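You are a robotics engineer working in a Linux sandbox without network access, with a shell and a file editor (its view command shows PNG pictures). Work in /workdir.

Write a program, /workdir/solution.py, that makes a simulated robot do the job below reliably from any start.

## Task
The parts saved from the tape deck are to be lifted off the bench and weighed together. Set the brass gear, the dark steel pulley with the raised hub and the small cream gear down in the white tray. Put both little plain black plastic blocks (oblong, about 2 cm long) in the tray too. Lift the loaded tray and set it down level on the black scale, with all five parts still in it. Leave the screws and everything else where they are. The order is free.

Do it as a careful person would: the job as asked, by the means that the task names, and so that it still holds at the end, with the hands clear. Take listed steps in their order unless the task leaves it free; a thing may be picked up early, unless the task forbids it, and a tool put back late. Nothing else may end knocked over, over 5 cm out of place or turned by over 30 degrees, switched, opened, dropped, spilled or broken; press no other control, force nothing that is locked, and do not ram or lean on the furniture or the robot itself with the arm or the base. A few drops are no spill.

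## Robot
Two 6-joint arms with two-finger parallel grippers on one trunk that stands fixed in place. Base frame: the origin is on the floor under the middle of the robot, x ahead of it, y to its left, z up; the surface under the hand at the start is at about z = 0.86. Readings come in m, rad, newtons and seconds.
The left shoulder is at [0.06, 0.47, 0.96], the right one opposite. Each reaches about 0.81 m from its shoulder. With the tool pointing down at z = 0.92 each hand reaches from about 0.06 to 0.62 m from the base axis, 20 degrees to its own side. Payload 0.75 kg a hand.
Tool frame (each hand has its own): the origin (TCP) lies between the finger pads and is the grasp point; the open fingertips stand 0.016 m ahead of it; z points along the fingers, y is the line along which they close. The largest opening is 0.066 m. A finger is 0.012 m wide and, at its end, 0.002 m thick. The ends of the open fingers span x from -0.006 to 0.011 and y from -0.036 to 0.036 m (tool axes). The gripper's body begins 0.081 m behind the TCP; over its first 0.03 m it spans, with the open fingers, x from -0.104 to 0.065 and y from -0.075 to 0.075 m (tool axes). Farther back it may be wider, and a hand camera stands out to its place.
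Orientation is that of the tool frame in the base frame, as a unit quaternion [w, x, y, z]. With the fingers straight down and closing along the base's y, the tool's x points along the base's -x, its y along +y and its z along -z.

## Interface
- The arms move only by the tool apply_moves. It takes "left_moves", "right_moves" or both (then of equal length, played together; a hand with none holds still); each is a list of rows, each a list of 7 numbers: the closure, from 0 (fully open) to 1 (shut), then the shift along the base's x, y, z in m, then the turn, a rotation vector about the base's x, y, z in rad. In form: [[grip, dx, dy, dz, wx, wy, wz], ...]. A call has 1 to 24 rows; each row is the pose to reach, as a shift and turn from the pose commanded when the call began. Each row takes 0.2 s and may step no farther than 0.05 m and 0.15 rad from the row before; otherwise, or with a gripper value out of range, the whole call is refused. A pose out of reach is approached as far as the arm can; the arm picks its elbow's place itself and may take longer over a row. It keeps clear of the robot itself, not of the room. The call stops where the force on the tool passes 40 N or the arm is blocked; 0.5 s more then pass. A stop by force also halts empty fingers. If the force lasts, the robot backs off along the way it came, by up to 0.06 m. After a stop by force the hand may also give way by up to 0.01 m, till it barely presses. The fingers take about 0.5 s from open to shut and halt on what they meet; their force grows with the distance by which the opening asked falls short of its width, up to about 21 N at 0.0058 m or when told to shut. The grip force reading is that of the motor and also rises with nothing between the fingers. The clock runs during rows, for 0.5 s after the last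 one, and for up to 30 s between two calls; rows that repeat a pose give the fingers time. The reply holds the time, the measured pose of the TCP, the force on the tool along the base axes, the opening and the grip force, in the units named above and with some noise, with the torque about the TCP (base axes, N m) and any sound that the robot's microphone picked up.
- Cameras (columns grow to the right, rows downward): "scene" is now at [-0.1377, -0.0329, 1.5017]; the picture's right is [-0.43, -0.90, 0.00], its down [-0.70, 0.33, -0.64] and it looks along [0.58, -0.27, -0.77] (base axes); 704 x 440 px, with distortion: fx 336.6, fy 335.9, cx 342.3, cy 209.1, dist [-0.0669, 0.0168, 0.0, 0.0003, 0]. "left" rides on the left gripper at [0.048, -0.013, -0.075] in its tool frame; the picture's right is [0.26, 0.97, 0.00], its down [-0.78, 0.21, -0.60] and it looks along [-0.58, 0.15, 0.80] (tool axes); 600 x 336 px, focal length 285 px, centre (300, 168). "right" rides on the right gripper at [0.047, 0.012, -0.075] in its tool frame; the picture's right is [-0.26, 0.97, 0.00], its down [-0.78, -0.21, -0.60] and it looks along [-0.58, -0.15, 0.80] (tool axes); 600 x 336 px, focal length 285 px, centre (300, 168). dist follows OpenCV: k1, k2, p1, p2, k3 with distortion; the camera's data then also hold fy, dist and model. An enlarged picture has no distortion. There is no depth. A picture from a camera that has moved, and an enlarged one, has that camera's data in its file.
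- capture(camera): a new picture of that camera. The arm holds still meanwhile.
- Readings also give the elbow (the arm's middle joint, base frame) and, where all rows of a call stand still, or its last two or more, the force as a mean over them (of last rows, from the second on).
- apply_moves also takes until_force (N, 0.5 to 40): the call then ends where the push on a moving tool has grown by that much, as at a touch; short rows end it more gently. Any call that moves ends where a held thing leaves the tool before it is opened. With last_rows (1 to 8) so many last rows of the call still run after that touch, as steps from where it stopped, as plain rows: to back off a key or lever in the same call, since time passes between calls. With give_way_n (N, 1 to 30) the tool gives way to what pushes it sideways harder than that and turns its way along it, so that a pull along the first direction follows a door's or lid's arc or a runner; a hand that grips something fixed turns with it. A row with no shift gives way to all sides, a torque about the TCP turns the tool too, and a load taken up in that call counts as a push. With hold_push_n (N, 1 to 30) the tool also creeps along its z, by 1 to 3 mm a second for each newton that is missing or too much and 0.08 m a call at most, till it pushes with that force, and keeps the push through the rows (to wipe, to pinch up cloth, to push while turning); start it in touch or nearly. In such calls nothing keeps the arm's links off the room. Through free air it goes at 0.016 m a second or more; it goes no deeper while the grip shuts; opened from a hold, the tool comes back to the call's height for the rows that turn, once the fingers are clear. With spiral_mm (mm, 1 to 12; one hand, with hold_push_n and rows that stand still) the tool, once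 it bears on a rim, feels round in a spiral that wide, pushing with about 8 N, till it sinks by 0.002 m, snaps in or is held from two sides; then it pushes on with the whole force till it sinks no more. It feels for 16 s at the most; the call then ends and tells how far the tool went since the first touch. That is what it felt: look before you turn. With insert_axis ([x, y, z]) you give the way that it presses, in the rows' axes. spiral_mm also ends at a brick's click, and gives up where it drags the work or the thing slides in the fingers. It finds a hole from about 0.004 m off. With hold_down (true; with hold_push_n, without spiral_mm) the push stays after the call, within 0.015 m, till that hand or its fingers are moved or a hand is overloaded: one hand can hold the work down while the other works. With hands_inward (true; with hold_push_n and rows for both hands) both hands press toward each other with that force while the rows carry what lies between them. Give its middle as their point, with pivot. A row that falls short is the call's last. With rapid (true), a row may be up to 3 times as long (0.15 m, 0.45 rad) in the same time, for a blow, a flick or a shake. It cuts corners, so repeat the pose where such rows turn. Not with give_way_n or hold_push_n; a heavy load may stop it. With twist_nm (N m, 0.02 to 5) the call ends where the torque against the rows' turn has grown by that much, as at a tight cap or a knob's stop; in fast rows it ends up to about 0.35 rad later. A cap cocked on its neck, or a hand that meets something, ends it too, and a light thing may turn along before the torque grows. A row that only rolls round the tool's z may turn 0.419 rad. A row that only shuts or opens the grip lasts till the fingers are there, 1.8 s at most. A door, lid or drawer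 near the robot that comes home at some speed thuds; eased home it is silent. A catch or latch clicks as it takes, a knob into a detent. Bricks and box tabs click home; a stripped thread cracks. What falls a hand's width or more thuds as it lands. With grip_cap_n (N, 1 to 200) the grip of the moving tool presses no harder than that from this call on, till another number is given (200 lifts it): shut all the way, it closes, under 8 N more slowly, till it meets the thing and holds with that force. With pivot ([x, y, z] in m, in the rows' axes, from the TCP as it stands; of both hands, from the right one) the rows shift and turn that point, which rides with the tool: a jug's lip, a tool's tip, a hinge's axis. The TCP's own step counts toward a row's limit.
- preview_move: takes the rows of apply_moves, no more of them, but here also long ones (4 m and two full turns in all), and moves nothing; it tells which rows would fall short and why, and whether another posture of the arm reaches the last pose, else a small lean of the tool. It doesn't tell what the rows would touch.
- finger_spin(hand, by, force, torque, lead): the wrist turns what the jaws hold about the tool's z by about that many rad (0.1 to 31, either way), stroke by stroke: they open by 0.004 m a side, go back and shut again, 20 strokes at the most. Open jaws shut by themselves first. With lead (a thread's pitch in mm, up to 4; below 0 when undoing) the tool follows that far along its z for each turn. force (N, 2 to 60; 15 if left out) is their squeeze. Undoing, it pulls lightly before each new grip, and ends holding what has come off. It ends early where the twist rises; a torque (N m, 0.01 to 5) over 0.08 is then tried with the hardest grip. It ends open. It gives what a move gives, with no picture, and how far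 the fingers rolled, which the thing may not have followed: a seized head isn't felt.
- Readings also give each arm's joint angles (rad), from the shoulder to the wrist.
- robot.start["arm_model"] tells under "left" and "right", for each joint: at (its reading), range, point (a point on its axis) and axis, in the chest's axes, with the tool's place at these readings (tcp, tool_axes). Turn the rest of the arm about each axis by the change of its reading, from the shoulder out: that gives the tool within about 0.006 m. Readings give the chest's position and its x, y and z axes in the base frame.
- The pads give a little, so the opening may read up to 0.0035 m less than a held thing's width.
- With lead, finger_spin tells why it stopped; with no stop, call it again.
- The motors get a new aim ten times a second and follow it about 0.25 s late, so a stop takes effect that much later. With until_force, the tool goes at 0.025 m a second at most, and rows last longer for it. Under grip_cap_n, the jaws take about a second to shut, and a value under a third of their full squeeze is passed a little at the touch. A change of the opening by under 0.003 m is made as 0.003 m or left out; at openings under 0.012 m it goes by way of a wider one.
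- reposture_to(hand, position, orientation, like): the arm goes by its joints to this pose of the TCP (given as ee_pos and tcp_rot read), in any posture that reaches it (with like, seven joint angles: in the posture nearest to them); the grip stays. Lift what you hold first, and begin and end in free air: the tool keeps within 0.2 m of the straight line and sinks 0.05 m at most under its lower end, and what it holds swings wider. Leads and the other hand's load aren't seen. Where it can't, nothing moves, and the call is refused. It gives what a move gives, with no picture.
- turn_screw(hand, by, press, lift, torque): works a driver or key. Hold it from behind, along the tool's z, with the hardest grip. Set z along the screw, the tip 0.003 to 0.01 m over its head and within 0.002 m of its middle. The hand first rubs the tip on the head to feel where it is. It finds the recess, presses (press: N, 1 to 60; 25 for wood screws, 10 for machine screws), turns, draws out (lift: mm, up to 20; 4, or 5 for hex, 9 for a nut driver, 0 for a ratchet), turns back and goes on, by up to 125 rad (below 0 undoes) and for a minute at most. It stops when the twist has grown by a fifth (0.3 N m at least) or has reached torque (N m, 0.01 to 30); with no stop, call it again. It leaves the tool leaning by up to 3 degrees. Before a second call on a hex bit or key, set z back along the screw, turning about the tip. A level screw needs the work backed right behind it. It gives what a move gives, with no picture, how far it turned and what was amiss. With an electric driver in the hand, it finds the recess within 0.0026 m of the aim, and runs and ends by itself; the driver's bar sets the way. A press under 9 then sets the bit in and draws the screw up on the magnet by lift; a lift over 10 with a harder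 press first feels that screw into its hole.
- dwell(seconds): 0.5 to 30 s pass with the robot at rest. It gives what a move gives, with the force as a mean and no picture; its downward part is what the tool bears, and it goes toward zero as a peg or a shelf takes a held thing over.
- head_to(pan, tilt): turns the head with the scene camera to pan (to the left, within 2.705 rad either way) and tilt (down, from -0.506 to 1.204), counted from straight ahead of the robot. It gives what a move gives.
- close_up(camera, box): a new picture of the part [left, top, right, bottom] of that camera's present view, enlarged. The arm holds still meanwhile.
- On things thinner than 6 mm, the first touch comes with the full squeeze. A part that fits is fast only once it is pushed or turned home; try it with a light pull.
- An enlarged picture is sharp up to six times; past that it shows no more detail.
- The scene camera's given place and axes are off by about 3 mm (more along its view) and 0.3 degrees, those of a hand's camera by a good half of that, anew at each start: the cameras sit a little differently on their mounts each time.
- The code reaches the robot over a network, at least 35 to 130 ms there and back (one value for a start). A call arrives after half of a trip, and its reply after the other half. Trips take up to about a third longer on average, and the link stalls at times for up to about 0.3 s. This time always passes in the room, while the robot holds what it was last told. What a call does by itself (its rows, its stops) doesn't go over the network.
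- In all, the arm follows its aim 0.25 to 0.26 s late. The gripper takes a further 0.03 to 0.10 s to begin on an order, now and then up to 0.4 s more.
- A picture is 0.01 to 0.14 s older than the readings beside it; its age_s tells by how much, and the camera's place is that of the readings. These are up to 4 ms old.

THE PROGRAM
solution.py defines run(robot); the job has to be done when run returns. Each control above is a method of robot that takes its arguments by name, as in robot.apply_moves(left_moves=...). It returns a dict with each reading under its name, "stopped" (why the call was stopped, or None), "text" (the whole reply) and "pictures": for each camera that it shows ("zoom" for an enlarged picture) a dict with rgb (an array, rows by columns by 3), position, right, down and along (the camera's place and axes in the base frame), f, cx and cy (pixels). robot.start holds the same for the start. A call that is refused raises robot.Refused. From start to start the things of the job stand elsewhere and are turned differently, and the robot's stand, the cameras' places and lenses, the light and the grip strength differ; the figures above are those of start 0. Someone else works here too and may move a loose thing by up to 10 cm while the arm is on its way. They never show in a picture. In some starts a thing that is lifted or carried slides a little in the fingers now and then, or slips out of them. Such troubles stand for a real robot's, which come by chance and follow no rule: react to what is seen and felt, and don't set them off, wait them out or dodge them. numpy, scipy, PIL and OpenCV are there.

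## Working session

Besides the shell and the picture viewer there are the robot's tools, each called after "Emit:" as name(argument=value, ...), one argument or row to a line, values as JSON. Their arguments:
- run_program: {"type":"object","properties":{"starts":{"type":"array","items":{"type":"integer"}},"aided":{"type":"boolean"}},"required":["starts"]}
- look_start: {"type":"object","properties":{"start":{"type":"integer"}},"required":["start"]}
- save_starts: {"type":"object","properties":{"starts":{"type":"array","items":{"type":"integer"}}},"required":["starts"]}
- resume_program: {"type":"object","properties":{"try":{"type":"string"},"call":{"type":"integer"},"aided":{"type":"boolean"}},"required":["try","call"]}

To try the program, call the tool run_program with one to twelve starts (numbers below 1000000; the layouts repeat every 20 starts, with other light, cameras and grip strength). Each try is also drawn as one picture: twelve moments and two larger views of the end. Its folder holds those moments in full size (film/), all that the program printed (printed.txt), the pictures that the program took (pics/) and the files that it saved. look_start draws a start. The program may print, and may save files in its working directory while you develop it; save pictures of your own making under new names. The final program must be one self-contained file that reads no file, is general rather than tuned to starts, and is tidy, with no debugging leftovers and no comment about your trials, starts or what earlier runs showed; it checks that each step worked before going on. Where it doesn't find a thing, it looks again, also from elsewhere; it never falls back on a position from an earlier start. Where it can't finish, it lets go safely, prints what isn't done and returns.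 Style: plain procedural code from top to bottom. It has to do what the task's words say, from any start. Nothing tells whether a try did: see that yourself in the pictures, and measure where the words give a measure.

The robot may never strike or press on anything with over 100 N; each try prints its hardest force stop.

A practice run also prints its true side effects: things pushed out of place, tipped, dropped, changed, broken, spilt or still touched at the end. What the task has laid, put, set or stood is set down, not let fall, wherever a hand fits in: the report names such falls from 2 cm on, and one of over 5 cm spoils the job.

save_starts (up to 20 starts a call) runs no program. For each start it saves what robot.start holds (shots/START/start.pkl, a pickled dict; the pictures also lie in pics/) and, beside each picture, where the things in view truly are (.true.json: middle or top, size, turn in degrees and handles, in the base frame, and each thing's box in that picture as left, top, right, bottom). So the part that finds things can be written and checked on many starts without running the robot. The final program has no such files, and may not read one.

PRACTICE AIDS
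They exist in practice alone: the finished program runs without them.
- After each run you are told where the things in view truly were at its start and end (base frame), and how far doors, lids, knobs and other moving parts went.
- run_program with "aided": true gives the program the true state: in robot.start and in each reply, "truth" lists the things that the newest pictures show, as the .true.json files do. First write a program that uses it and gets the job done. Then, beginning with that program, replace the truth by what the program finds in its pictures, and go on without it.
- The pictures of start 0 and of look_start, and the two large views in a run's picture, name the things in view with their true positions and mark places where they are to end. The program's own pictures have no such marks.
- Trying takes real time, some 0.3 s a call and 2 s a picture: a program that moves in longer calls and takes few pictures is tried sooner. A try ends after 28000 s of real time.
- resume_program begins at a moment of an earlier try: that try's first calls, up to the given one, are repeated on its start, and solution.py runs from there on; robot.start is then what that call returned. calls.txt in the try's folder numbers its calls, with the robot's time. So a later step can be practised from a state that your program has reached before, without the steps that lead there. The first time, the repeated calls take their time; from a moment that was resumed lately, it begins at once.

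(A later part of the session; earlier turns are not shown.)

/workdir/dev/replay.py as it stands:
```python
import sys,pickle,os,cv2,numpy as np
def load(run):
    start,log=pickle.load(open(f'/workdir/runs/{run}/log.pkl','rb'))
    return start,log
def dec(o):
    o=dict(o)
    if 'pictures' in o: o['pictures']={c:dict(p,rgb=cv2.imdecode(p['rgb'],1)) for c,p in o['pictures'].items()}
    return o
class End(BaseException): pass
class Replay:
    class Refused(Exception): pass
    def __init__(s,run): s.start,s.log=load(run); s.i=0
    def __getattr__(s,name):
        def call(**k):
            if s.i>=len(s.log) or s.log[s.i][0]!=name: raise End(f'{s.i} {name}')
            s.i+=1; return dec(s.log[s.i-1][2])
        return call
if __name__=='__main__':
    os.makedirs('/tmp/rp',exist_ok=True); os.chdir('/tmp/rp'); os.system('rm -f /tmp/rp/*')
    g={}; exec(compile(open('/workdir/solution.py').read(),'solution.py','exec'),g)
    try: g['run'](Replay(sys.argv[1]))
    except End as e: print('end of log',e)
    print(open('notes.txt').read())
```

```bash
cd /workdir; sed -n 800,1200p dev/sol.py; cat dev/wrap.py dev/drop.py
```

```text
# ---------------------------------------------------------------- planning

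def in_reach(hand, poses):
    wrist = wrist_from_shoulder(hand, raised(poses, 0.01))
    return (np.linalg.norm(wrist, axis=1) < WRIST_REACH) & (np.abs(poses[:, 3] - bearing(hand, poses)) < WRIST_SWING)


def obstacles(job, skip):
    """Maps of the distance to the nearest low thing and to the nearest tall one."""
    points = map_points(MAP_Z)
    low = job["clutter"] | (np.abs(outside(job["tray"], points) + 0.001) < 0.0015) & (skip is not job["tray"])
    for thing in job["loose"] + job["loaded"] + [job["scale"]] * int(job["tray"]["place"][2] < MAP_Z):
        if thing is not skip:
            low |= outside(thing, points) < 0.001
    return room_from(low), room_from(job["bulk"])


def crowding(maps, poses, gap):
    """The cost of how near the fingers, the hand and its camera come to other things."""
    points = [(0.003 + x * (0.005 + 0.3 * up), side * (gap / 2 + 0.001 + 0.3 * up), 0.016 - up)
              for x in (-1, 1) for side in (-1, 1) for up in (0.0, 0.012, 0.04, 0.07)]
    points += [(0.003, side * (gap / 2 - 0.006), 0.016) for side in (-1, 1)]
    points += [(x, y, -0.081) for x, y in ((0, -0.075), (0, 0.075), (-0.104, -0.03), (-0.104, 0.03))]
    points += [(0.065, y, -0.065) for y in (-0.03, 0.03)]
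    points = poses[:, None, :3] + (np.array(points) - fingertip(0)) @ tool_axes(poses).transpose(0, 2, 1)
    room = np.min([np.hypot(map_value(layer, points), np.maximum(points[..., 2] - BENCH_Z - height, 0))
                   for layer, height in zip(maps, (0.018, 0.07))], axis=0)
    return 3 * np.exp(-room / 0.005).sum(axis=1)


def strain(hand, poses):
    """The cost of the arm's posture; endless out of reach."""
    cost = 2 * poses[:, 4] + 0.15 * (poses[:, 3] - bearing(hand, poses)) ** 2
    return np.where(in_reach(hand, poses), cost, np.inf)


def grasps(part, hand, pitch):
    """Ways to take a part: pose, the width between the fingers, and the cost of a poor hold."""
    length, width = SLABS[part["kind"]][0][:2]
    outward = bearing(hand, part["place"])
    if length == width:
        ways = [(heading, width, 0.0) for heading in np.arange(-7, 8) * 0.25]
    else:
        ways = [(wrap(part["yaw"] + quarter * np.pi / 2 + skew - outward), length if quarter % 2 else width,
                 (4 * pitch ** 2 if quarter % 2 else 0.8) + 5 * abs(skew))
                for quarter in range(4) for skew in (-0.25, 0, 0.25)]
    return [(np.array([*part["place"], outward + heading, pitch, 0]), across, cost) for heading, across, cost in ways]


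def spots_in_tray(job, part):
    """Places on the tray's floor, with their costs: the load is balanced and the walls' middles stay free."""
    tray = job["tray"]
    local = grid(np.linspace(-0.06, 0.06, 13), np.linspace(-0.036, 0.036, 9), [TRAY_FLOOR])
    wishes = np.array({"pulley": [(0.048, 0.016)], "gear": [(-0.048, -0.016)], "pinion": [(0.0, 0.0)],
                       "block": [(0.045, -0.03), (-0.045, 0.03)]}[part["kind"]])
    spots = local @ turn(tray["yaw"]).T + tray["place"]
    cost = 30 * distance(local[:, None], wishes).min(axis=1)
    cost += 5 * ((np.abs(local[:, 0]) < 0.025) & (np.abs(local[:, 1]) > 0.02))
    return spots, cost + 20 * (spots[:, 0] < job["bench_edge"] + 0.025)


def spots_on_bench(job, maps, part, hand):
    """Free places from which the other hand can take a part on, with their costs."""
    shoulder = SHOULDER["left" if hand == "right" else "right"]
    spots = grid(np.arange(job["bench_edge"] + 0.05, 0.5, 0.015), np.arange(-0.2, 0.2, 0.015), [BENCH_Z])
    spots = spots[(outside(job["tray"], spots) > 0.03) & (distance(spots, shoulder) < 0.6)]
    cost = 8 + 15 * np.maximum(distance(spots, shoulder) - 0.54, 0) + 30 * (distance(part["place"], shoulder) < 0.61)
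    return spots, cost + 40 * np.maximum(0.06 - np.minimum(*(map_value(layer, spots) for layer in maps)), 0)


def best_set_down(job, maps, part, hand, pitch):
    """The cheapest pose in which to set a part down, in the tray or else for the other hand."""
    length = SLABS[part["kind"]][0][0]
    spots, costs = map(np.concatenate, zip(spots_in_tray(job, part), spots_on_bench(job, maps, part, hand)))
    costs += 20 * np.exp(-(map_value(maps[0], spots) - length / 2) / 0.005)
    index, swing = grid(np.arange(len(spots)), np.arange(-4, 5) * 0.35).T
    index = index.astype(int)
    poses = np.column_stack([spots[index], bearing(hand, spots[index]) + swing, 0 * swing + pitch, 0 * swing])
    costs = costs[index] + strain(hand, poses) + crowding(maps, poses, length + 0.01)
    return costs.min(), poses[costs.argmin()]


def plan_transfer(job, part):
    """The hand, the grasp, the width across it and the set-down pose for a part, or None."""
    maps, plans = obstacles(job, part), []
    for hand in SHOULDER:
        for pitch in PITCHES:
            ways = grasps(part, hand, pitch)
            costs = [cost + strain(hand, pose[None])[0] + crowding(maps, pose[None], width + 0.02)[0]
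                     + 2 * sum(abs(wrap(pose[3] - old[3], np.pi)) < 0.2 for old in failed_grasps(job, part))
                     for pose, width, cost in ways]
            if np.isfinite(min(costs)):
                grasp, width, _ = ways[np.argmin(costs)]
                cost, goal = best_set_down(job, maps, part, hand, pitch)
                plans.append((min(costs) + cost, hand, grasp, width, goal))
    plans = [plan for plan in plans if plan[0] < 36]
    note("plan", part["kind"], *["%s%.1f:%.1f" % (p[1][0], p[2][4], p[0]) for p in plans])
    return min(plans, key=lambda plan: plan[0])[1:] if plans else None


def spot_on_scale(scale):
    """The middle of the scale's plate, clear of the display and the button."""
    return scale["place"] + turn(scale["yaw"]) @ [0.012, 0, SCALE_HEIGHT]


def on_scale(job):
    """Whether the tray has been set down with its present load and stands square on the scale's plate."""
    tray, scale = job["tray"], job["scale"]
    return (job["weighed"] and distance(tray["place"], spot_on_scale(scale)) < 0.022
            and abs(wrap(tray["yaw"] - scale["yaw"] - np.pi / 2, np.pi)) < 0.3)


def plan_weighing(job, hand):
    """The poses in which a hand takes the tray by a wall's middle and sets it on the scale, or None."""
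    tray, scale, maps, plans = job["tray"], job["scale"], obstacles(job, job["tray"]), []
    for quarter, flip, end, pitch in grid(range(4), [0, np.pi], [-np.pi / 2, np.pi / 2], PITCHES):
        poses = []
        for place, yaw in ((tray["place"], tray["yaw"]), (spot_on_scale(scale), scale["yaw"] + end)):
            along = yaw + quarter * np.pi / 2
            wall = place + turn(along) @ [0, 0.084 if quarter % 2 else 0.059, TRAY_FLOOR]
            outward = bearing(hand, wall)
            poses.append([*wall, outward + wrap(along + flip - outward), pitch, 0])
        poses = np.array(poses)
        cost = strain(hand, poses).sum() + crowding(maps, poses[:1], TRAY_GAP)[0] + 4 * pitch + 6 * (quarter % 2)
        cost += 0.5 * abs(poses[1, 3] - poses[0, 3]) + 30 * max(0.28 - distance(poses, SHOULDER[hand]).min(), 0)
        plans.append((cost, *poses))
    cost, grasp, goal = min(plans, key=lambda plan: plan[0])
    note("weigh", cost, grasp, goal)
    return (grasp, goal) if np.isfinite(cost) else None


def route(job, hand, goal, middle, radius):
    """A short way for a load at carrying height, over bare bench and clear of tall things.

    The load is a disc; its middle is given from the fingertips, in axes that turn with the heading."""
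    start, tall, ways = hand_pose(job, hand), room_from(job["bulk"]), []
    low = room_from(job["clutter"] | covered_by(job["loose"], job["wide"]["position"], 0.008))
    farthest = distance([start, goal], SHOULDER[hand]).max()
    for share, dx, dy in grid([0.3, 0.5, 0.7], *[np.linspace(-0.12, 0.12, 13)] * 2):
        via = start + share * (goal - start) + [dx, dy, 0, 0, 0, 0]
        path = np.vstack([np.linspace(start, via, 15), np.linspace(via, goal, 15)])
        path = path[:, :3] + turn(path[:, 3]) @ middle
        risk = 400 * np.maximum(radius - map_value(tall, path), 0) + (map_value(low, path) < 0.015)
        risk += 5 * (path[:, 0] < job["bench_edge"] + 0.025)
        cost = distance(path[1:], path[:-1]) @ (1 + risk[1:]) + 0.01 * np.hypot(dx, dy)
        ways.append((cost + (distance(via, SHOULDER[hand]) > farthest), via))
    return min(ways, key=lambda way: way[0])[1], goal


# ---------------------------------------------------------------- the steps

def carry(job, hand, goal, middle, radius):
    """Carry a load low over the bench to a pose; whether it got there in the fingers."""
    return all(travel(job, hand, pose, 0.06, 0.02) and holding(job, hand)
               for pose in route(job, hand, goal, middle, radius))


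def set_down(job, hand, goal=None):
    """Lower what a hand holds until it stands, at a pose or else where it is, let go and park."""
    if holding(job, hand):
        if goal is None:
            goal = hand_pose(job, hand)
            goal[2] = BENCH_Z
        down = lower(job, hand, goal, 0.01)
        note("set", (down - goal)[:3] * 1000, np.degrees((down - goal)[3:]))
    set_gap(job, hand, max(finger_gap(job, hand) + 0.011, 0.018))
    park(job, hand)


def pinch(job, hand, part, width):
    """Close on a part; whether it is held. A hard squeeze would shoot a light block away."""
    if part["kind"] == "block":
        for short in (0.004, 0.007):
            if not holding(job, hand):
                set_gap(job, hand, width - short, force=GENTLE)
    else:
        set_gap(job, hand, 0.0)
    note("gap", finger_gap(job, hand), width, job["now"][hand + "_gripper_force"])
    return holding(job, hand) and -0.007 < finger_gap(job, hand) - width < 0.005


def pick(job, hand, part, grasp, width):
    """Take a part off the bench by its sides; whether it is in the fingers afterwards.

    Where the fingertips touch down is the bench's height for this hand, unless they sit on something."""
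    leeway = [0.0025 + 0.1 * SLABS[part["kind"]][0][1], 0.005]
    seen = sight(job, hand, part) if approach(job, hand, grasp, width + 0.022) else None
    for highest in BENCH_Z + np.array([0.005, 0.009, 0.012]):
        if seen is None:
            break
        aim = np.array([*seen["place"][:2], BENCH_Z, grasp[3] + seen["yaw"] - part["yaw"], *grasp[4:]])
        down = lower(job, hand, aim, 0.008)
        note("down", (down - aim)[:3] * 1000, np.degrees((down - aim)[3:]))
        if job["now"]["stopped"] or down[2] > BENCH_Z + 0.016:
            break
        seen = sight(job, hand, dict(seen, place=np.append(aim[:2], min(down[2], highest))))
        if seen and down[2] < highest and np.all(np.abs((seen["place"] - down[:3]) @ turn(down[3]))[:2] < leeway):
            if pinch(job, hand, part, width):
                rise(job, hand, HOVER)
                return holding(job, hand)
            set_gap(job, hand, width + 0.022)
            break
        rise(job, hand, CLEAR)
    return False


def transfer(job, part):
    """Bring a part from the bench into the tray, or to where the other hand can take it."""
    map_clutter(job)
    note("survey", *["%s %.3f %.3f," % (p["kind"], *p["place"][:2]) for p in job["loose"]], job=job)
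    plan = plan_transfer(job, part)
    if plan is None:
        job["failed"].append(np.append(part["place"], np.zeros(3)))
        return
    hand, grasp, width, goal = plan
    if not calibrate(job, hand):
        return
    note("transfer", hand, grasp, goal)
    if not pick(job, hand, part, grasp, width):
        job["failed"].append(grasp)
    for _ in range(4):
        if not holding(job, hand):
            break
        if carry(job, hand, swung(hand, goal, HOVER), np.zeros(3), 0.045):
            tray = look_again(job, job["tray"])
            if tray is job["tray"]:
                job["fetched"] += [part] * int(outside(tray, goal) < 0)
                job["weighed"] = False
                set_down(job, hand, goal)
                return
            job["tray"], job["loaded"] = tray, [carried_along(other, job["tray"], tray) for other in job["loaded"]]
            goal = best_set_down(job, obstacles(job, part), part, hand, goal[4])[1]
    set_down(job, hand)


def take_tray(job, hand, grasp):
    """Pinch the tray's wall and lift the tray; whether it is in the fingers afterwards."""
    tray = job["tray"]
    if not approach(job, hand, grasp, TRAY_GAP) or look_again(job, tray) is not tray:
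        return False
    note("hover", view=hand_view(job, hand), thing=job["tray"])
    down = lower(job, hand, grasp, 0.006 + tray["place"][2] - BENCH_Z)
    note("down", (down - grasp)[:3] * 1000, np.degrees((down - grasp)[3:]))
    if down[2] > grasp[2] + 0.0075:
        return False
    set_gap(job, hand, 0.0)
    note("gap", finger_gap(job, hand))
    if not holding(job, hand) or finger_gap(job, hand) > 0.005:
        set_gap(job, hand, TRAY_GAP)
        return False
    rise(job, hand, CLEAR)
    settle(job, hand, raised(grasp, BENCH_Z + TRAY_LIFT - tray["place"][2]), 0.004)
    return holding(job, hand)


def weigh(job):
    """Carry the tray, low and level, onto the scale, which stands on the right hand's side."""
    hand = "right"
    map_clutter(job)
    plan = plan_weighing(job, hand)
    if plan is None or not calibrate(job, hand):
        return
    grasp, goal = plan
    middle = (job["tray"]["place"] - grasp[:3]) @ turn(grasp[3])
    take_tray(job, hand, grasp)
    back, sure = hand_pose(job, hand), False
    for _ in range(4):
        if holding(job, hand) and carry(job, hand, swung(hand, goal, TRAY_LIFT - SCALE_HEIGHT), middle, 0.115):
            if sure or look_again(job, job["scale"]) is job["scale"]:
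                set_down(job, hand, goal)
                job["weighed"], job["failed"] = True, []
                return
            carry(job, hand, back, middle, 0.115)
            scale = look_again(job, job["scale"])
            moved = carried_along({"place": goal[:3], "yaw": goal[3]}, job["scale"], scale)
            sure, job["scale"], goal = scale is job["scale"], scale, np.array([*moved["place"], moved["yaw"], *goal[4:]])
    set_down(job, hand)


def missing(job):
    return [kind for kind in WANTED for _ in range(WANTED[kind] - count_of(job["loaded"], kind))]


def work(job):
    """Look, do the next step and look again, until the job is seen to be done; gives what is not."""
    for hand in SHOULDER:
        park(job, hand)
    aim_head(job, *HEAD_POSES[0])
    looks = weighings = 0
    for rounds_left in range(30, -1, -1):
        seen = survey(job)
        if rounds_left == 0:
            break
        if seen and missing(job) and looks in (1, 2):
            search_by_hand(job)
        if seen and job["loose"]:
            looks = 0
            transfer(job, min(job["loose"], key=lambda part: len(failed_grasps(job, part))))
        elif (not seen or missing(job)) and looks < len(HEAD_POSES):
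            looks += 1
            aim_head(job, *HEAD_POSES[looks % len(HEAD_POSES)])
        elif seen and not on_scale(job) and weighings < 6:
            weighings += 1
            weigh(job)
        else:
            break
    if not seen:
        return ["the tray or the scale is not to be seen"]
    return (["a %s is not seen in the tray" % kind for kind in missing(job)]
            + ["the tray is not set down on the middle of the scale"] * (not on_scale(job)))


def run(robot):
    job = {"robot": robot, "now": robot.start, "model": robot.start["arm_model"],
           "known": dict.fromkeys(WANTED, 0), "fetched": [], "failed": [], "weighed": False,
           "gap": {hand: WIDEST for hand in SHOULDER}, "looks_left": {hand: 3 for hand in SHOULDER},
           "offsets": {hand: np.zeros(6) for hand in SHOULDER}, "mount": {hand: np.zeros(3) for hand in SHOULDER}}
    try:
        undone = work(job)
    except robot.Refused as refusal:
        undone = ["the robot refused a call (%s)" % refusal]
        for hand in SHOULDER:
            set_down(job, hand)
    print("Not done: " + "; ".join(undone) if undone else "The tray stands on the scale with all five parts in it.")


# ======================= development only =======================
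import pickle as _pk, time as _tm, traceback as _tb
np.set_printoptions(suppress=True, precision=3, linewidth=200)
_LOG, _F, _N = [], [], [0]
def _fmt(a):
    if isinstance(a, (float, np.floating)): return '%.4g' % a
    if isinstance(a, np.ndarray): return str(np.round(a, 1 if np.abs(a).max() > 4 else 3))
    return str(a)
def note(tag, *a, view=None, thing=None, job=None):
    _F[0].write('[%d] %s %s\n' % (_N[0], tag, ' '.join(map(_fmt, a)))); _F[0].flush()
    if view is not None:
        im = view['rgb'][..., ::-1].copy()
        if thing is not None:
            for uv in project(view, silhouette(view, solid(thing), 40)[0]):
                if np.abs(uv).max() < 2000: cv2.circle(im, tuple(np.int32(np.round(uv))), 1, (0, 255, 0), -1)
        cv2.putText(im, '%d %s' % (_N[0], tag), (4, 16), 0, 0.55, (255, 255, 0), 2)
        cv2.imwrite('v%03d_%s.jpg' % (_N[0], tag), im)
    if job is not None:
        im = job['flat'][..., ::-1].copy()
        im[job['clutter']] = im[job['clutter']] // 2 + np.uint8([120, 0, 0])
        im[job['bulk']] = im[job['bulk']] // 2 + np.uint8([0, 90, 0])
        for t in [job['tray'], job['scale']] + job['loose'] + job['loaded']:
            c = np.int32((solid(t)[:, 1::-1] - MAP_ORIGIN[::-1]) / CELL)
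            cv2.polylines(im, [cv2.convexHull(c)], True, (0, 0, 255), 1)
        cv2.imwrite('m%03d.jpg' % _N[0], im[::-1, ::-1])
class _Spy:
    def __init__(s, r): s.r, s.start, s.Refused = r, r.start, r.Refused
    def __getattr__(s, name):
        def call(**k):
            o = getattr(s.r, name)(**k); _N[0] += 1
            _LOG.append((name, k, {a: ({c: {x: (cv2.imencode('.png', y)[1] if x == 'rgb' else y) for x, y in p.items()} for c, p in b.items()} if a == 'pictures' else b) for a, b in o.items()}))
            if o.get('stopped'): note('STOPPED', o['stopped'])
            return o
        return call
_run = run
def run(robot):
    _F.append(open('notes.txt', 'w'))
    try: _run(_Spy(robot))
    except Exception: print(_tb.format_exc()[-900:])
    _pk.dump((robot.start, _LOG), open('log.pkl', 'wb'))

# ---- fault injection: lose the load in mid-carry
_carry, _move, _S = carry, move, {'left': None, 'seen': set()}
PART_P, TRAY_P = 0.7, 0.0
def carry(job, hand, goal, middle, radius):
    rng = _S.setdefault('rng', np.random.default_rng(int(abs(job['robot'].start['left_ee_pos'][0]) * 1e4)))
    key = 'tray' if radius > 0.1 else len(job['fetched'])
    _S['left'] = None
    if key not in _S['seen']:
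        _S['seen'].add(key)
        if rng.random() < (TRAY_P if key == 'tray' else PART_P):
            _S['left'] = rng.integers(0, int(distance(hand_pose(job, hand), goal) / 0.06) + 2)
    ok = _carry(job, hand, goal, middle, radius); _S['left'] = None
    return ok
def move(job, hand, goal, step=0.04):
    ok = _move(job, hand, goal, step)
    if _S['left'] is not None:
        _S['left'] -= 1
        if _S['left'] < 0:
            _S['left'] = None; old = job['gap'][hand]; note('DROP', hand_pose(job, hand)[:3])
            set_gap(job, hand, finger_gap(job, hand) + 0.008); set_gap(job, hand, old)
            return False
    return ok
```

```bash
cd /workdir; sed -i 's/^PART_P, TRAY_P = .*/PART_P, TRAY_P = 0.25, 1.0/' dev/drop.py; cat dev/sol.py dev/wrap.py dev/drop.py > solution.py; python3 -m py_compile solution.py; cat dev/evf.py; cat /tmp/ed.py; ls runs
```

```text
"""find_loose over all recorded surveys, against the truth"""
import sys,glob,pickle,numpy as np,cv2
cv2.setNumThreads(1)
from multiprocessing import Pool
g={'note':lambda *a,**k:None}; exec(open('/workdir/dev/sol.py').read(),g); globals().update(g)
K={'brass gear':'gear','drive pulley':'pulley','nylon pinion':'pinion','catch block':'block'}
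def dec(v): return dict(v,rgb=cv2.imdecode(v['rgb'],1))
def one(f):
    S=pickle.load(open(f,'rb')); out=[]; job={'known':dict.fromkeys(WANTED,0)}; nh=0
    for s in S:
        hand=len(s['views'])==1; nh+=hand
        if hand and nh>10: continue
        views=[dec(v) for v in s['views']]
        job.update({k:s[k] for k in ('wide','tray','scale','loaded','fetched')},loose=[],failed=[])
        if not hand: job['flat']=top_view(views,MAP_Z); job['bench']=bench_colour(job['flat']); map_marks(job)
        find_loose(job,views,3.1 if hand else 2.6)
        true=[(K[t['name']],np.array(t['centre'])) for t in s['truth'] if outside(s['tray'],np.array(t['centre']))>0]
        ok=lambda p,t: p['kind']==t[0] and distance(p['place'],t[1])<0.02
        false=[(p['kind'],np.round(p['place'][:2],3).tolist(),round(p['merit'],2)) for p in job['loose'] if not any(ok(p,t) for t in true)]
        miss=[t[0] for t in true if not any(ok(p,t) for p in job['loose'])]
        if false or (miss and not hand): out.append('%s:%d%s false %s miss %s'%(s['run'],s['n'],'h'*hand,false,miss))
    return out
with Pool(2) as P: R=sum(P.map(one,sorted(sum([glob.glob('/workdir/dev/surv/%s.pkl'%a) for a in sys.argv[1:] or ['*']],[])),1),[])
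print('\n'.join(R))
import re
P='/workdir/dev/sol.py'
S=open(P).read()
def rep(a,b,n=1):
    global S
    assert S.count(a)>=1,a
    assert n==0 or S.count(a)==n,(a,S.count(a))
    S=S.replace(a,b)
def fn(name,new):
    """replace a whole top-level function"""
    global S
    m=re.search(r'^def %s\(.*?(?=^def |^# -----|\Z)'%name,S,re.S|re.M); assert m,name
    S=S[:m.start()]+(new.strip('\n')+'\n\n\n' if new.strip() else '')+S[m.end():]
def save(): open(P,'w').write(S.rstrip('\n')+'\n')
002_start0
003_start0
003_start21
003_start42
004_start0
005_start100
005_start101
005_start104
005_start105
005_start106
005_start108
005_start109
005_start113
005_start115
005_start116
006_start1
007_start1
008_start1
008_start2
008_start3
008_start7
009_start202
009_start210
009_start211
009_start212
009_start214
009_start217
009_start218
009_start219
010_start218
011_start219
012_start217
013_start218
014_start219
015_start211
015_start212
015_start218
015_start219
016_start300
016_start304
016_start305
016_start306
016_start308
016_start317
016_start318
016_start319
017_start301
017_start303
017_start307
017_start308
017_start309
017_start313
017_start315
017_start316
017_start319
018_start402
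018_start410
018_start411
018_start412
018_start414
018_start416
```

Emit:
run_program(
  starts=[400,403,405,407,413],
  aided=true,
)

```text
start 400: the program ran to its end; ended at 558 s after 530 calls; force stops 0; side effects: none; picture: runs/019_start400/film.png
truly, at the start (base frame, m): brass gear middle [0.381, 0.067, 0.866], turned -96.0 degrees; drip tray top [0.272, -0.016, 0.863], turned 80.0 degrees; drive pulley middle [0.297, 0.238, 0.867], turned -94.0 degrees; nylon pinion middle [0.445, 0.074, 0.866], turned -12.0 degrees; catch block middle [0.633, -0.152, 0.864], turned 29.0 degrees; drip tray middle [0.272, -0.016, 0.868], turned 80.0 degrees; catch block middle [0.482, -0.095, 0.864], turned -100.0 degrees; parts scale middle [0.324, -0.436, 0.869], turned 176.0 degrees; wire basket middle [0.38, 0.3, 0.894], turned -90.0 degrees; parts scale tare button middle [0.274, -0.347, 0.879], slid to -0.0 (shut 0.0, open 0.002); sponge middle [0.51, 0.28, 0.876]; thin panel nut middle [0.539, -0.198, 0.861], turned -72.0 degrees; 4.5 x 6 mm washer screw middle [0.547, -0.167, 0.866], turned -127.0 degrees; 3.5 x 4 mm flange screw middle [0.548, -0.153, 0.864], turned -90.0 degrees; stripped tape transport middle [0.515, 0.0, 0.868], turned -87.0 degrees; 5 x 6 mm washer screw middle [0.553, -0.158, 0.865], turned -167.0 degrees
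truly, at the end (base frame, m): brass gear middle [0.289, -0.433, 0.888], turned 103.0 degrees; drip tray top [0.319, -0.449, 0.881], turned -4.0 degrees; drive pulley middle [0.357, -0.438, 0.889], turned 87.0 degrees; nylon pinion middle [0.343, -0.479, 0.888], turned -37.0 degrees; catch block middle [0.276, -0.476, 0.886], turned -107.0 degrees; drip tray middle [0.319, -0.449, 0.886], turned -4.0 degrees; catch block middle [0.379, -0.474, 0.886], turned -88.0 degrees; parts scale middle [0.324, -0.436, 0.869], turned 176.0 degrees; parts scale tare button middle [0.274, -0.347, 0.879], slid to -0.0 (shut 0.0, open 0.002); jug of deionised water middle [0.34, 0.72, 0.994], turned 0.0 degrees; bath start key middle [0.498, 0.465, 0.901], slid to -0.0 (shut 0.0, open 0.002); wire basket middle [0.38, 0.3, 0.894], turned -90.0 degrees; bath timer middle [0.492, 0.56, 0.895], turned to 0.0 degrees (shut -45.0, open 45.0); bath lid middle [0.568, 0.51, 0.992], turned to -0.0 degrees (shut 0.0, open 100.0); felt oil applicator middle [0.28, -0.76, 0.886], turned -90.0 degrees; input selector middle [0.525, -0.62, 0.891], turned to -55.0 degrees (shut -55.0, open 55.0)
truly, parts that move: parts scale tare button slides from 0 (shut) to 2 (open) mm: -0 at the start, -0 to 2 on the way, -0 at the end; bath start key slides from 0 (shut) to 2 (open) mm: -0 at the start, -0 to -0 on the way, -0 at the end; bath lid turns from 0 (shut) to 100 (open) degrees: -0 at the start, -0 to -0 on the way, -0 at the end; input selector turns from -55 (shut) to 55 (open) degrees: -55 at the start, -55 to -55 on the way, -55 at the end; bath timer turns from -45 (shut) to 45 (open) degrees: 0 at the start, 0 to 0 on the way, 0 at the end; joint yoke turns from -40 (shut) to 40 (open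) degrees: 2.2 at the start, 2.2 to 2.2 on the way, 2.2 at the end
The tray stands on the scale with all five parts in it.

start 403: the program ran to its end; ended at 372 s after 341 calls; force stops 0; side effects: none; picture: runs/019_start403/film.png
truly, at the start (base frame, m): brass gear middle [0.225, 0.084, 0.866], turned 123.0 degrees; drip tray top [0.285, -0.058, 0.863], turned -19.0 degrees; drive pulley middle [0.331, 0.113, 0.867], turned 126.0 degrees; nylon pinion middle [0.409, 0.097, 0.866], turned -120.0 degrees; catch block middle [0.445, -0.055, 0.864], turned 106.0 degrees; drip tray middle [0.285, -0.058, 0.868], turned -19.0 degrees; catch block middle [0.413, 0.177, 0.864], turned 161.0 degrees; parts scale middle [0.294, -0.288, 0.869], turned -75.0 degrees; stripped tape transport middle [0.515, 0.1, 0.868], turned -87.0 degrees; channel bracket middle [0.559, 0.019, 0.864], turned -81.0 degrees; parts scale tare button middle [0.225, -0.363, 0.879], slid to -0.0 (shut 0.0, open 0.002); 4.5 x 6 mm washer screw middle [0.547, -0.067, 0.866], turned -127.0 degrees; 5 x 6 mm washer screw middle [0.553, -0.058, 0.865], turned -167.0 degrees; universal joint middle [0.556, -0.091, 0.867], turned 86.0 degrees; wire basket middle [0.38, 0.4, 0.894], turned -90.0 degrees; joint yoke middle [0.569, -0.097, 0.867], turned to 2.2 degrees (shut -40.0, open 40.0)
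truly, at the end (base frame, m): brass gear middle [0.325, -0.317, 0.888], turned 9.0 degrees; drip tray top [0.308, -0.284, 0.881], turned -76.0 degrees; drive pulley middle [0.296, -0.244, 0.889], turned 73.0 degrees; nylon pinion middle [0.291, -0.288, 0.888], turned 162.0 degrees; catch block middle [0.286, -0.341, 0.886], turned 111.0 degrees; drip tray middle [0.308, -0.284, 0.886], turned -76.0 degrees; catch block middle [0.332, -0.245, 0.886], turned -4.0 degrees; parts scale middle [0.294, -0.289, 0.869], turned -75.0 degrees; parts scale tare button middle [0.225, -0.364, 0.879], slid to -0.0 (shut 0.0, open 0.002); felt oil applicator middle [0.28, -0.66, 0.886], turned -90.0 degrees; wire basket middle [0.38, 0.4, 0.894], turned -90.0 degrees; flat screwdriver middle [0.475, -0.63, 0.875], turned -87.0 degrees; bath start key middle [0.498, 0.565, 0.901], slid to -0.0 (shut 0.0, open 0.002); input selector middle [0.525, -0.52, 0.891], turned to -55.0 degrees (shut -55.0, open 55.0); tin of oiled felt middle [0.38, -0.705, 0.866], turned -90.0 degrees; volume knob middle [0.525, -0.585, 0.891], turned to -135.0 degrees (shut -135.0, open 135.0)
truly, parts that move: parts scale tare button slides from 0 (shut) to 2 (open) mm: -0 at the start, -0 to -0 on the way, -0 at the end; joint yoke turns from -40 (shut) to 40 (open) degrees: 2.2 at the start, 2.2 to 2.2 on the way, 2.2 at the end; bath start key slides from 0 (shut) to 2 (open) mm: -0 at the start, -0 to -0 on the way, -0 at the end; bath lid turns from 0 (shut) to 100 (open) degrees: -0 at the start, -0 to -0 on the way, -0 at the end; input selector turns from -55 (shut) to 55 (open) degrees: -55 at the start, -55 to -55 on the way, -55 at the end; volume knob turns from -135 (shut) to 135 (open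) degrees: -135 at the start, -135 to -135 on the way, -135 at the end; bath timer turns from -45 (shut) to 45 (open) degrees: 0 at the start, 0 to 0 on the way, 0 at the end
The tray stands on the scale with all five parts in it.

start 405: the program ran to its end; ended at 340 s after 338 calls; force stops 0; side effects: none; picture: runs/019_start405/film.png
truly, at the start (base frame, m): brass gear middle [0.378, 0.143, 0.866], turned 30.0 degrees; drip tray top [0.281, -0.037, 0.863], turned -10.0 degrees; drive pulley middle [0.373, 0.208, 0.867], turned 149.0 degrees; nylon pinion middle [0.44, 0.137, 0.866], turned 139.0 degrees; catch block middle [0.639, -0.166, 0.864], turned -63.0 degrees; drip tray middle [0.281, -0.037, 0.868], turned -10.0 degrees; catch block middle [0.405, -0.008, 0.864], turned 151.0 degrees; parts scale middle [0.332, -0.32, 0.869], turned 2.0 degrees; stripped tape transport middle [0.515, 0.05, 0.868], turned -87.0 degrees; parts scale tare button middle [0.39, -0.404, 0.879], slid to -0.0 (shut 0.0, open 0.002); wire basket middle [0.38, 0.35, 0.894], turned -90.0 degrees; 3.5 x 8 mm mushroom head screw middle [0.549, -0.153, 0.863], turned -58.0 degrees; 4.5 x 6 mm washer screw middle [0.547, -0.117, 0.866], turned -127.0 degrees; universal joint middle [0.556, -0.141, 0.867], turned 86.0 degrees; 5 x 6 mm washer screw middle [0.553, -0.108, 0.865], turned -167.0 degrees; joint yoke middle [0.569, -0.147, 0.867], turned to 2.2 degrees (shut -40.0, open 40.0)
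truly, at the end (base frame, m): brass gear middle [0.357, -0.292, 0.888], turned -9.0 degrees; drip tray top [0.329, -0.313, 0.881], turned 2.0 degrees; drive pulley middle [0.287, -0.322, 0.889], turned 165.0 degrees; nylon pinion middle [0.366, -0.337, 0.888], turned 122.0 degrees; catch block middle [0.33, -0.333, 0.886], turned -81.0 degrees; drip tray middle [0.329, -0.313, 0.886], turned 2.0 degrees; catch block middle [0.292, -0.279, 0.886], turned 166.0 degrees; parts scale middle [0.332, -0.32, 0.869], turned 2.0 degrees; parts scale tare button middle [0.39, -0.404, 0.879], slid to -0.0 (shut 0.0, open 0.002); wire basket middle [0.38, 0.35, 0.894], turned -90.0 degrees; felt oil applicator middle [0.28, -0.71, 0.886], turned -90.0 degrees; bath start key middle [0.498, 0.515, 0.901], slid to -0.0 (shut 0.0, open 0.002); jug of deionised water middle [0.34, 0.77, 0.994], turned 0.0 degrees; bath timer middle [0.492, 0.61, 0.895], turned to 0.0 degrees (shut -45.0, open 45.0); bath lid middle [0.568, 0.56, 0.992], turned to -0.0 degrees (shut 0.0, open 100.0); input selector middle [0.525, -0.57, 0.891], turned to -55.0 degrees (shut -55.0, open 55.0)
truly, parts that move: parts scale tare button slides from 0 (shut) to 2 (open) mm: -0 at the start, -0 to -0 on the way, -0 at the end; joint yoke turns from -40 (shut) to 40 (open) degrees: 2.2 at the start, 2.2 to 2.2 on the way, 2.2 at the end; bath start key slides from 0 (shut) to 2 (open) mm: -0 at the start, -0 to -0 on the way, -0 at the end; bath timer turns from -45 (shut) to 45 (open) degrees: 0 at the start, 0 to 0 on the way, 0 at the end; bath lid turns from 0 (shut) to 100 (open) degrees: -0 at the start, -0 to -0 on the way, -0 at the end; input selector turns from -55 (shut) to 55 (open) degrees: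 -55 at the start, -55 to -55 on the way, -55 at the end; volume knob turns from -135 (shut) to 135 (open) degrees: -135 at the start, -135 to -135 on the way, -135 at the end; test key slides from 0 (shut) to 2 (open) mm: -0 at the start, -0 to -0 on the way, -0 at the end
The tray stands on the scale with all five parts in it.

start 407: the program ran to its end; ended at 371 s after 338 calls; force stops 0; side effects: none; picture: runs/019_start407/film.png
truly, at the start (base frame, m): brass gear middle [0.261, 0.229, 0.866], turned 52.0 degrees; drip tray top [0.279, -0.071, 0.863], turned 151.0 degrees; drive pulley middle [0.337, 0.224, 0.867], turned -36.0 degrees; nylon pinion middle [0.427, -0.011, 0.866], turned 171.0 degrees; catch block middle [0.458, -0.136, 0.864], turned 102.0 degrees; drip tray middle [0.279, -0.071, 0.868], turned 151.0 degrees; catch block middle [0.419, 0.05, 0.864], turned 141.0 degrees; parts scale middle [0.29, -0.352, 0.869], turned 15.0 degrees; push rivet middle [0.524, -0.144, 0.863], turned -37.0 degrees; thin panel nut middle [0.539, -0.148, 0.861], turned -72.0 degrees; 4.5 x 6 mm washer screw middle [0.547, -0.117, 0.866], turned -127.0 degrees; universal joint middle [0.556, -0.141, 0.867], turned 86.0 degrees; 3.5 x 4 mm flange screw middle [0.548, -0.103, 0.864], turned -90.0 degrees; 5 x 6 mm washer screw middle [0.553, -0.108, 0.865], turned -167.0 degrees; parts scale tare button middle [0.365, -0.421, 0.879], slid to -0.0 (shut 0.0, open 0.002); joint yoke middle [0.569, -0.147, 0.867], turned to 2.2 degrees (shut -40.0, open 40.0)
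truly, at the end (base frame, m): brass gear middle [0.308, -0.32, 0.888], turned 81.0 degrees; drip tray top [0.284, -0.334, 0.881], turned -166.0 degrees; drive pulley middle [0.248, -0.345, 0.889], turned -15.0 degrees; nylon pinion middle [0.339, -0.349, 0.888], turned -104.0 degrees; catch block middle [0.341, -0.295, 0.886], turned 123.0 degrees; drip tray middle [0.284, -0.334, 0.886], turned -166.0 degrees; catch block middle [0.249, -0.309, 0.886], turned 97.0 degrees; parts scale middle [0.29, -0.352, 0.869], turned 15.0 degrees; parts scale tare button middle [0.365, -0.421, 0.879], slid to -0.0 (shut 0.0, open 0.002); wire basket middle [0.38, 0.35, 0.894], turned -90.0 degrees; felt oil applicator middle [0.28, -0.71, 0.886], turned -90.0 degrees; bath start key middle [0.498, 0.515, 0.901], slid to -0.0 (shut 0.0, open 0.002); jug of deionised water middle [0.34, 0.77, 0.994], turned 0.0 degrees; bath timer middle [0.492, 0.61, 0.895], turned to 0.0 degrees (shut -45.0, open 45.0); bath lid middle [0.568, 0.56, 0.992], turned to -0.0 degrees (shut 0.0, open 100.0); input selector middle [0.525, -0.57, 0.891], turned to -55.0 degrees (shut -55.0, open 55.0)
truly, parts that move: parts scale tare button slides from 0 (shut) to 2 (open) mm: -0 at the start, -0 to -0 on the way, -0 at the end; joint yoke turns from -40 (shut) to 40 (open) degrees: 2.2 at the start, 2.2 to 2.2 on the way, 2.2 at the end; bath start key slides from 0 (shut) to 2 (open) mm: -0 at the start, -0 to -0 on the way, -0 at the end; bath lid turns from 0 (shut) to 100 (open) degrees: -0 at the start, -0 to -0 on the way, -0 at the end; input selector turns from -55 (shut) to 55 (open) degrees: -55 at the start, -55 to -55 on the way, -55 at the end; volume knob turns from -135 (shut)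 to 135 (open) degrees: -135 at the start, -135 to -135 on the way, -135 at the end; bath timer turns from -45 (shut) to 45 (open) degrees: 0 at the start, 0 to 0 on the way, 0 at the end
The tray stands on the scale with all five parts in it.

start 413: the program ran to its end; ended at 454 s after 442 calls; force stops 0; side effects: pinion tipped; picture: runs/019_start413/film.png
truly, at the start (base frame, m): brass gear middle [0.419, 0.265, 0.866], turned 52.0 degrees; drip tray top [0.358, -0.044, 0.863], turned -109.0 degrees; drive pulley middle [0.298, 0.239, 0.867], turned -6.0 degrees; nylon pinion middle [0.559, 0.174, 0.866], turned 156.0 degrees; catch block middle [0.527, 0.008, 0.864], turned -92.0 degrees; drip tray middle [0.358, -0.044, 0.868], turned -109.0 degrees; catch block middle [0.445, 0.088, 0.864], turned -173.0 degrees; parts scale middle [0.354, -0.339, 0.869], turned -68.0 degrees; wire basket middle [0.43, 0.4, 0.894], turned -90.0 degrees; stripped tape transport middle [0.565, 0.1, 0.868], turned -87.0 degrees; sponge middle [0.56, 0.38, 0.876]; channel bracket middle [0.609, 0.019, 0.864], turned -81.0 degrees; 4.5 x 6 mm washer screw middle [0.597, -0.067, 0.866], turned -127.0 degrees; universal joint middle [0.606, -0.091, 0.867], turned 86.0 degrees; parts scale tare button middle [0.294, -0.422, 0.879], slid to -0.0 (shut 0.0, open 0.002); joint yoke middle [0.619, -0.097, 0.867], turned to 2.2 degrees (shut -40.0, open 40.0)
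truly, at the end (base frame, m): brass gear middle [0.4, -0.364, 0.888], turned 50.0 degrees; drip tray top [0.374, -0.337, 0.881], turned -68.0 degrees; drive pulley middle [0.343, -0.299, 0.889], turned 19.0 degrees; nylon pinion middle [0.371, -0.328, 0.89], turned -15.0 degrees; catch block middle [0.369, -0.416, 0.886], turned -64.0 degrees; drip tray middle [0.374, -0.337, 0.886], turned -68.0 degrees; catch block middle [0.389, -0.285, 0.886], turned -152.0 degrees; parts scale middle [0.354, -0.339, 0.869], turned -69.0 degrees; parts scale tare button middle [0.294, -0.422, 0.879], slid to -0.0 (shut 0.0, open 0.002); felt oil applicator middle [0.33, -0.66, 0.886], turned -90.0 degrees; wire basket middle [0.43, 0.4, 0.894], turned -90.0 degrees; tin of oiled felt middle [0.43, -0.705, 0.866], turned -90.0 degrees; bath start key middle [0.548, 0.565, 0.901], slid to -0.0 (shut 0.0, open 0.002); flat screwdriver middle [0.525, -0.63, 0.875], turned -87.0 degrees; input selector middle [0.575, -0.52, 0.891], turned to -55.0 degrees (shut -55.0, open 55.0); volume knob middle [0.575, -0.585, 0.891], turned to -135.0 degrees (shut -135.0, open 135.0)
truly, parts that move: parts scale tare button slides from 0 (shut) to 2 (open) mm: -0 at the start, -0 to -0 on the way, -0 at the end; joint yoke turns from -40 (shut) to 40 (open) degrees: 2.2 at the start, 2.2 to 2.2 on the way, 2.2 at the end; bath start key slides from 0 (shut) to 2 (open) mm: -0 at the start, -0 to -0 on the way, -0 at the end; bath timer turns from -45 (shut) to 45 (open) degrees: 0 at the start, 0 to 0 on the way, 0 at the end; bath lid turns from 0 (shut) to 100 (open) degrees: -0 at the start, -0 to -0 on the way, -0 at the end; input selector turns from -55 (shut) to 55 (open) degrees: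 -55 at the start, -55 to -55 on the way, -55 at the end; volume knob turns from -135 (shut) to 135 (open) degrees: -135 at the start, -135 to -135 on the way, -135 at the end
The tray stands on the scale with all five parts in it.
```

```bash
cd /workdir; for s in 400 403 405 407 413; do echo == $s; grep -nE "DROP|weigh|STOPPED|search" runs/019_start$s/notes.txt | cut -c1-170; done; echo; awk '/weigh/{f=1} f' runs/019_start400/notes.txt | grep -v "in tray" | cut -c1-170 | head -70; cat dev/trace.py
```

```text
== 400
31:[82] STOPPED stopped in row 4 (left hand): the held thing left the tool; the commanded pose is now the measured one
147:[449] weigh 1.125 [ 0.219 -0.007  0.864  1.386  0.     0.   ] [ 0.323 -0.39   0.882 -0.061  0.     0.   ]
152:[474] DROP [ 0.316 -0.348  0.907]
160:[488] weigh 0.3489 [ 0.33  -0.352  0.882  0.08   0.     0.   ] [ 0.323 -0.39   0.882 -0.061  0.     0.   ]
== 403
86:[262] weigh 1.322 [ 0.315 -0.012  0.864  2.795  0.     0.   ] [ 0.368 -0.27   0.882  1.83   0.     0.   ]
91:[281] DROP [ 0.323 -0.047  0.914]
98:[296] weigh 1.188 [ 0.324 -0.048  0.864  2.655  0.     0.   ] [ 0.368 -0.27   0.882  1.83   0.     0.   ]
== 405
86:[259] weigh 0.9788 [ 0.292  0.024  0.864 -0.18   0.     0.   ] [ 0.326 -0.244  0.882  0.033  0.     0.   ]
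91:[283] DROP [ 0.333 -0.242  0.907]
99:[297] weigh 0.395 [ 0.323 -0.25   0.882  0.03   0.     0.   ] [ 0.326 -0.244  0.882  0.033  0.     0.   ]
== 407
86:[260] weigh 1.235 [ 0.307 -0.013  0.864 -0.483  0.     0.   ] [ 0.268 -0.277  0.882  0.247  0.     0.   ]
91:[283] DROP [ 0.277 -0.234  0.912]
99:[297] weigh 0.3083 [ 0.276 -0.233  0.882  0.137  0.     0.   ] [ 0.268 -0.277  0.882  0.247  0.     0.   ]
== 413
46:[131] DROP [0.429 0.176 0.914]
113:[330] weigh 0.7719 [ 0.419 -0.056  0.864  1.25   0.     0.   ] [ 0.425 -0.313  0.882  1.948  0.     0.   ]
120:[357] DROP [ 0.426 -0.223  0.909]
128:[371] weigh 1.165 [ 0.395 -0.263  0.882  0.129  0.     0.   ] [ 0.315 -0.357  0.882 -1.194  0.     0.   ]
140:[399] weigh 0.7291 [ 0.432 -0.243  0.882  1.662  0.     0.   ] [ 0.425 -0.313  0.882  1.948  0.     0.   ]

[449] weigh 1.125 [ 0.219 -0.007  0.864  1.386  0.     0.   ] [ 0.323 -0.39   0.882 -0.061  0.     0.   ]
[455] hover 
[463] down [-0.638 -1.21   2.855] [-0.303  0.514 -0.389]
[464] gap 0.0022
[474] DROP [ 0.316 -0.348  0.907]
[487] again scale 7.609 0.5958 0.5942
[488] tray [ 0.335 -0.411  0.878] 4.561 0.6641
[488] weigh 0.3489 [ 0.33  -0.352  0.882  0.08   0.     0.   ] [ 0.323 -0.39   0.882 -0.061  0.     0.   ]
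[493] hover 
[502] down [ 0.363 -1.171 -0.419] [-0.193  0.237 -0.205]
[503] gap 0.0022
[509] again scale 6.598 0.5967 0.5948
[518] set [ 0.177 -1.217 -1.033] [-0.323  0.49  -0.092]
[529] again scale 12.15 0.5522 0.4832
[530] tray [ 0.319 -0.454  0.878] -4.029 0.6586
import sys; sys.path.insert(0,'/workdir/dev')
from replay import *
np.set_printoptions(suppress=True,linewidth=200,precision=1)
start,log=load(sys.argv[1]); 
for rng in sys.argv[2:]:
    a,b=map(int,rng.split('-')); 
    for i in range(a-1,b):
        n,k,o=log[i]
        if n!='apply_moves': print(i+1,n); continue
        h='left' if 'left_moves' in k else 'right'; r=np.array(k[h+'_moves'])
        j=i-1
        while 'left_ee_pos' not in log[j][2]: j-=1
        p=np.array(o[h+'_ee_pos'])
        print(i+1,h[0],len(r),'g%.2f'%r[-1,0],'cmd',r[-1,1:4]*1000,'got',(p-log[j][2][h+'_ee_pos'])*1000,'z %.1f'%((p[2]-.876)*1000),'F',o[h+'_contact_force'],'gap %.1f'%(o[h+'_finger_gap']*1000),o['stopped'] or '',{a:b for a,b in k.items() if 'moves' not in a} or '')
    print()
```

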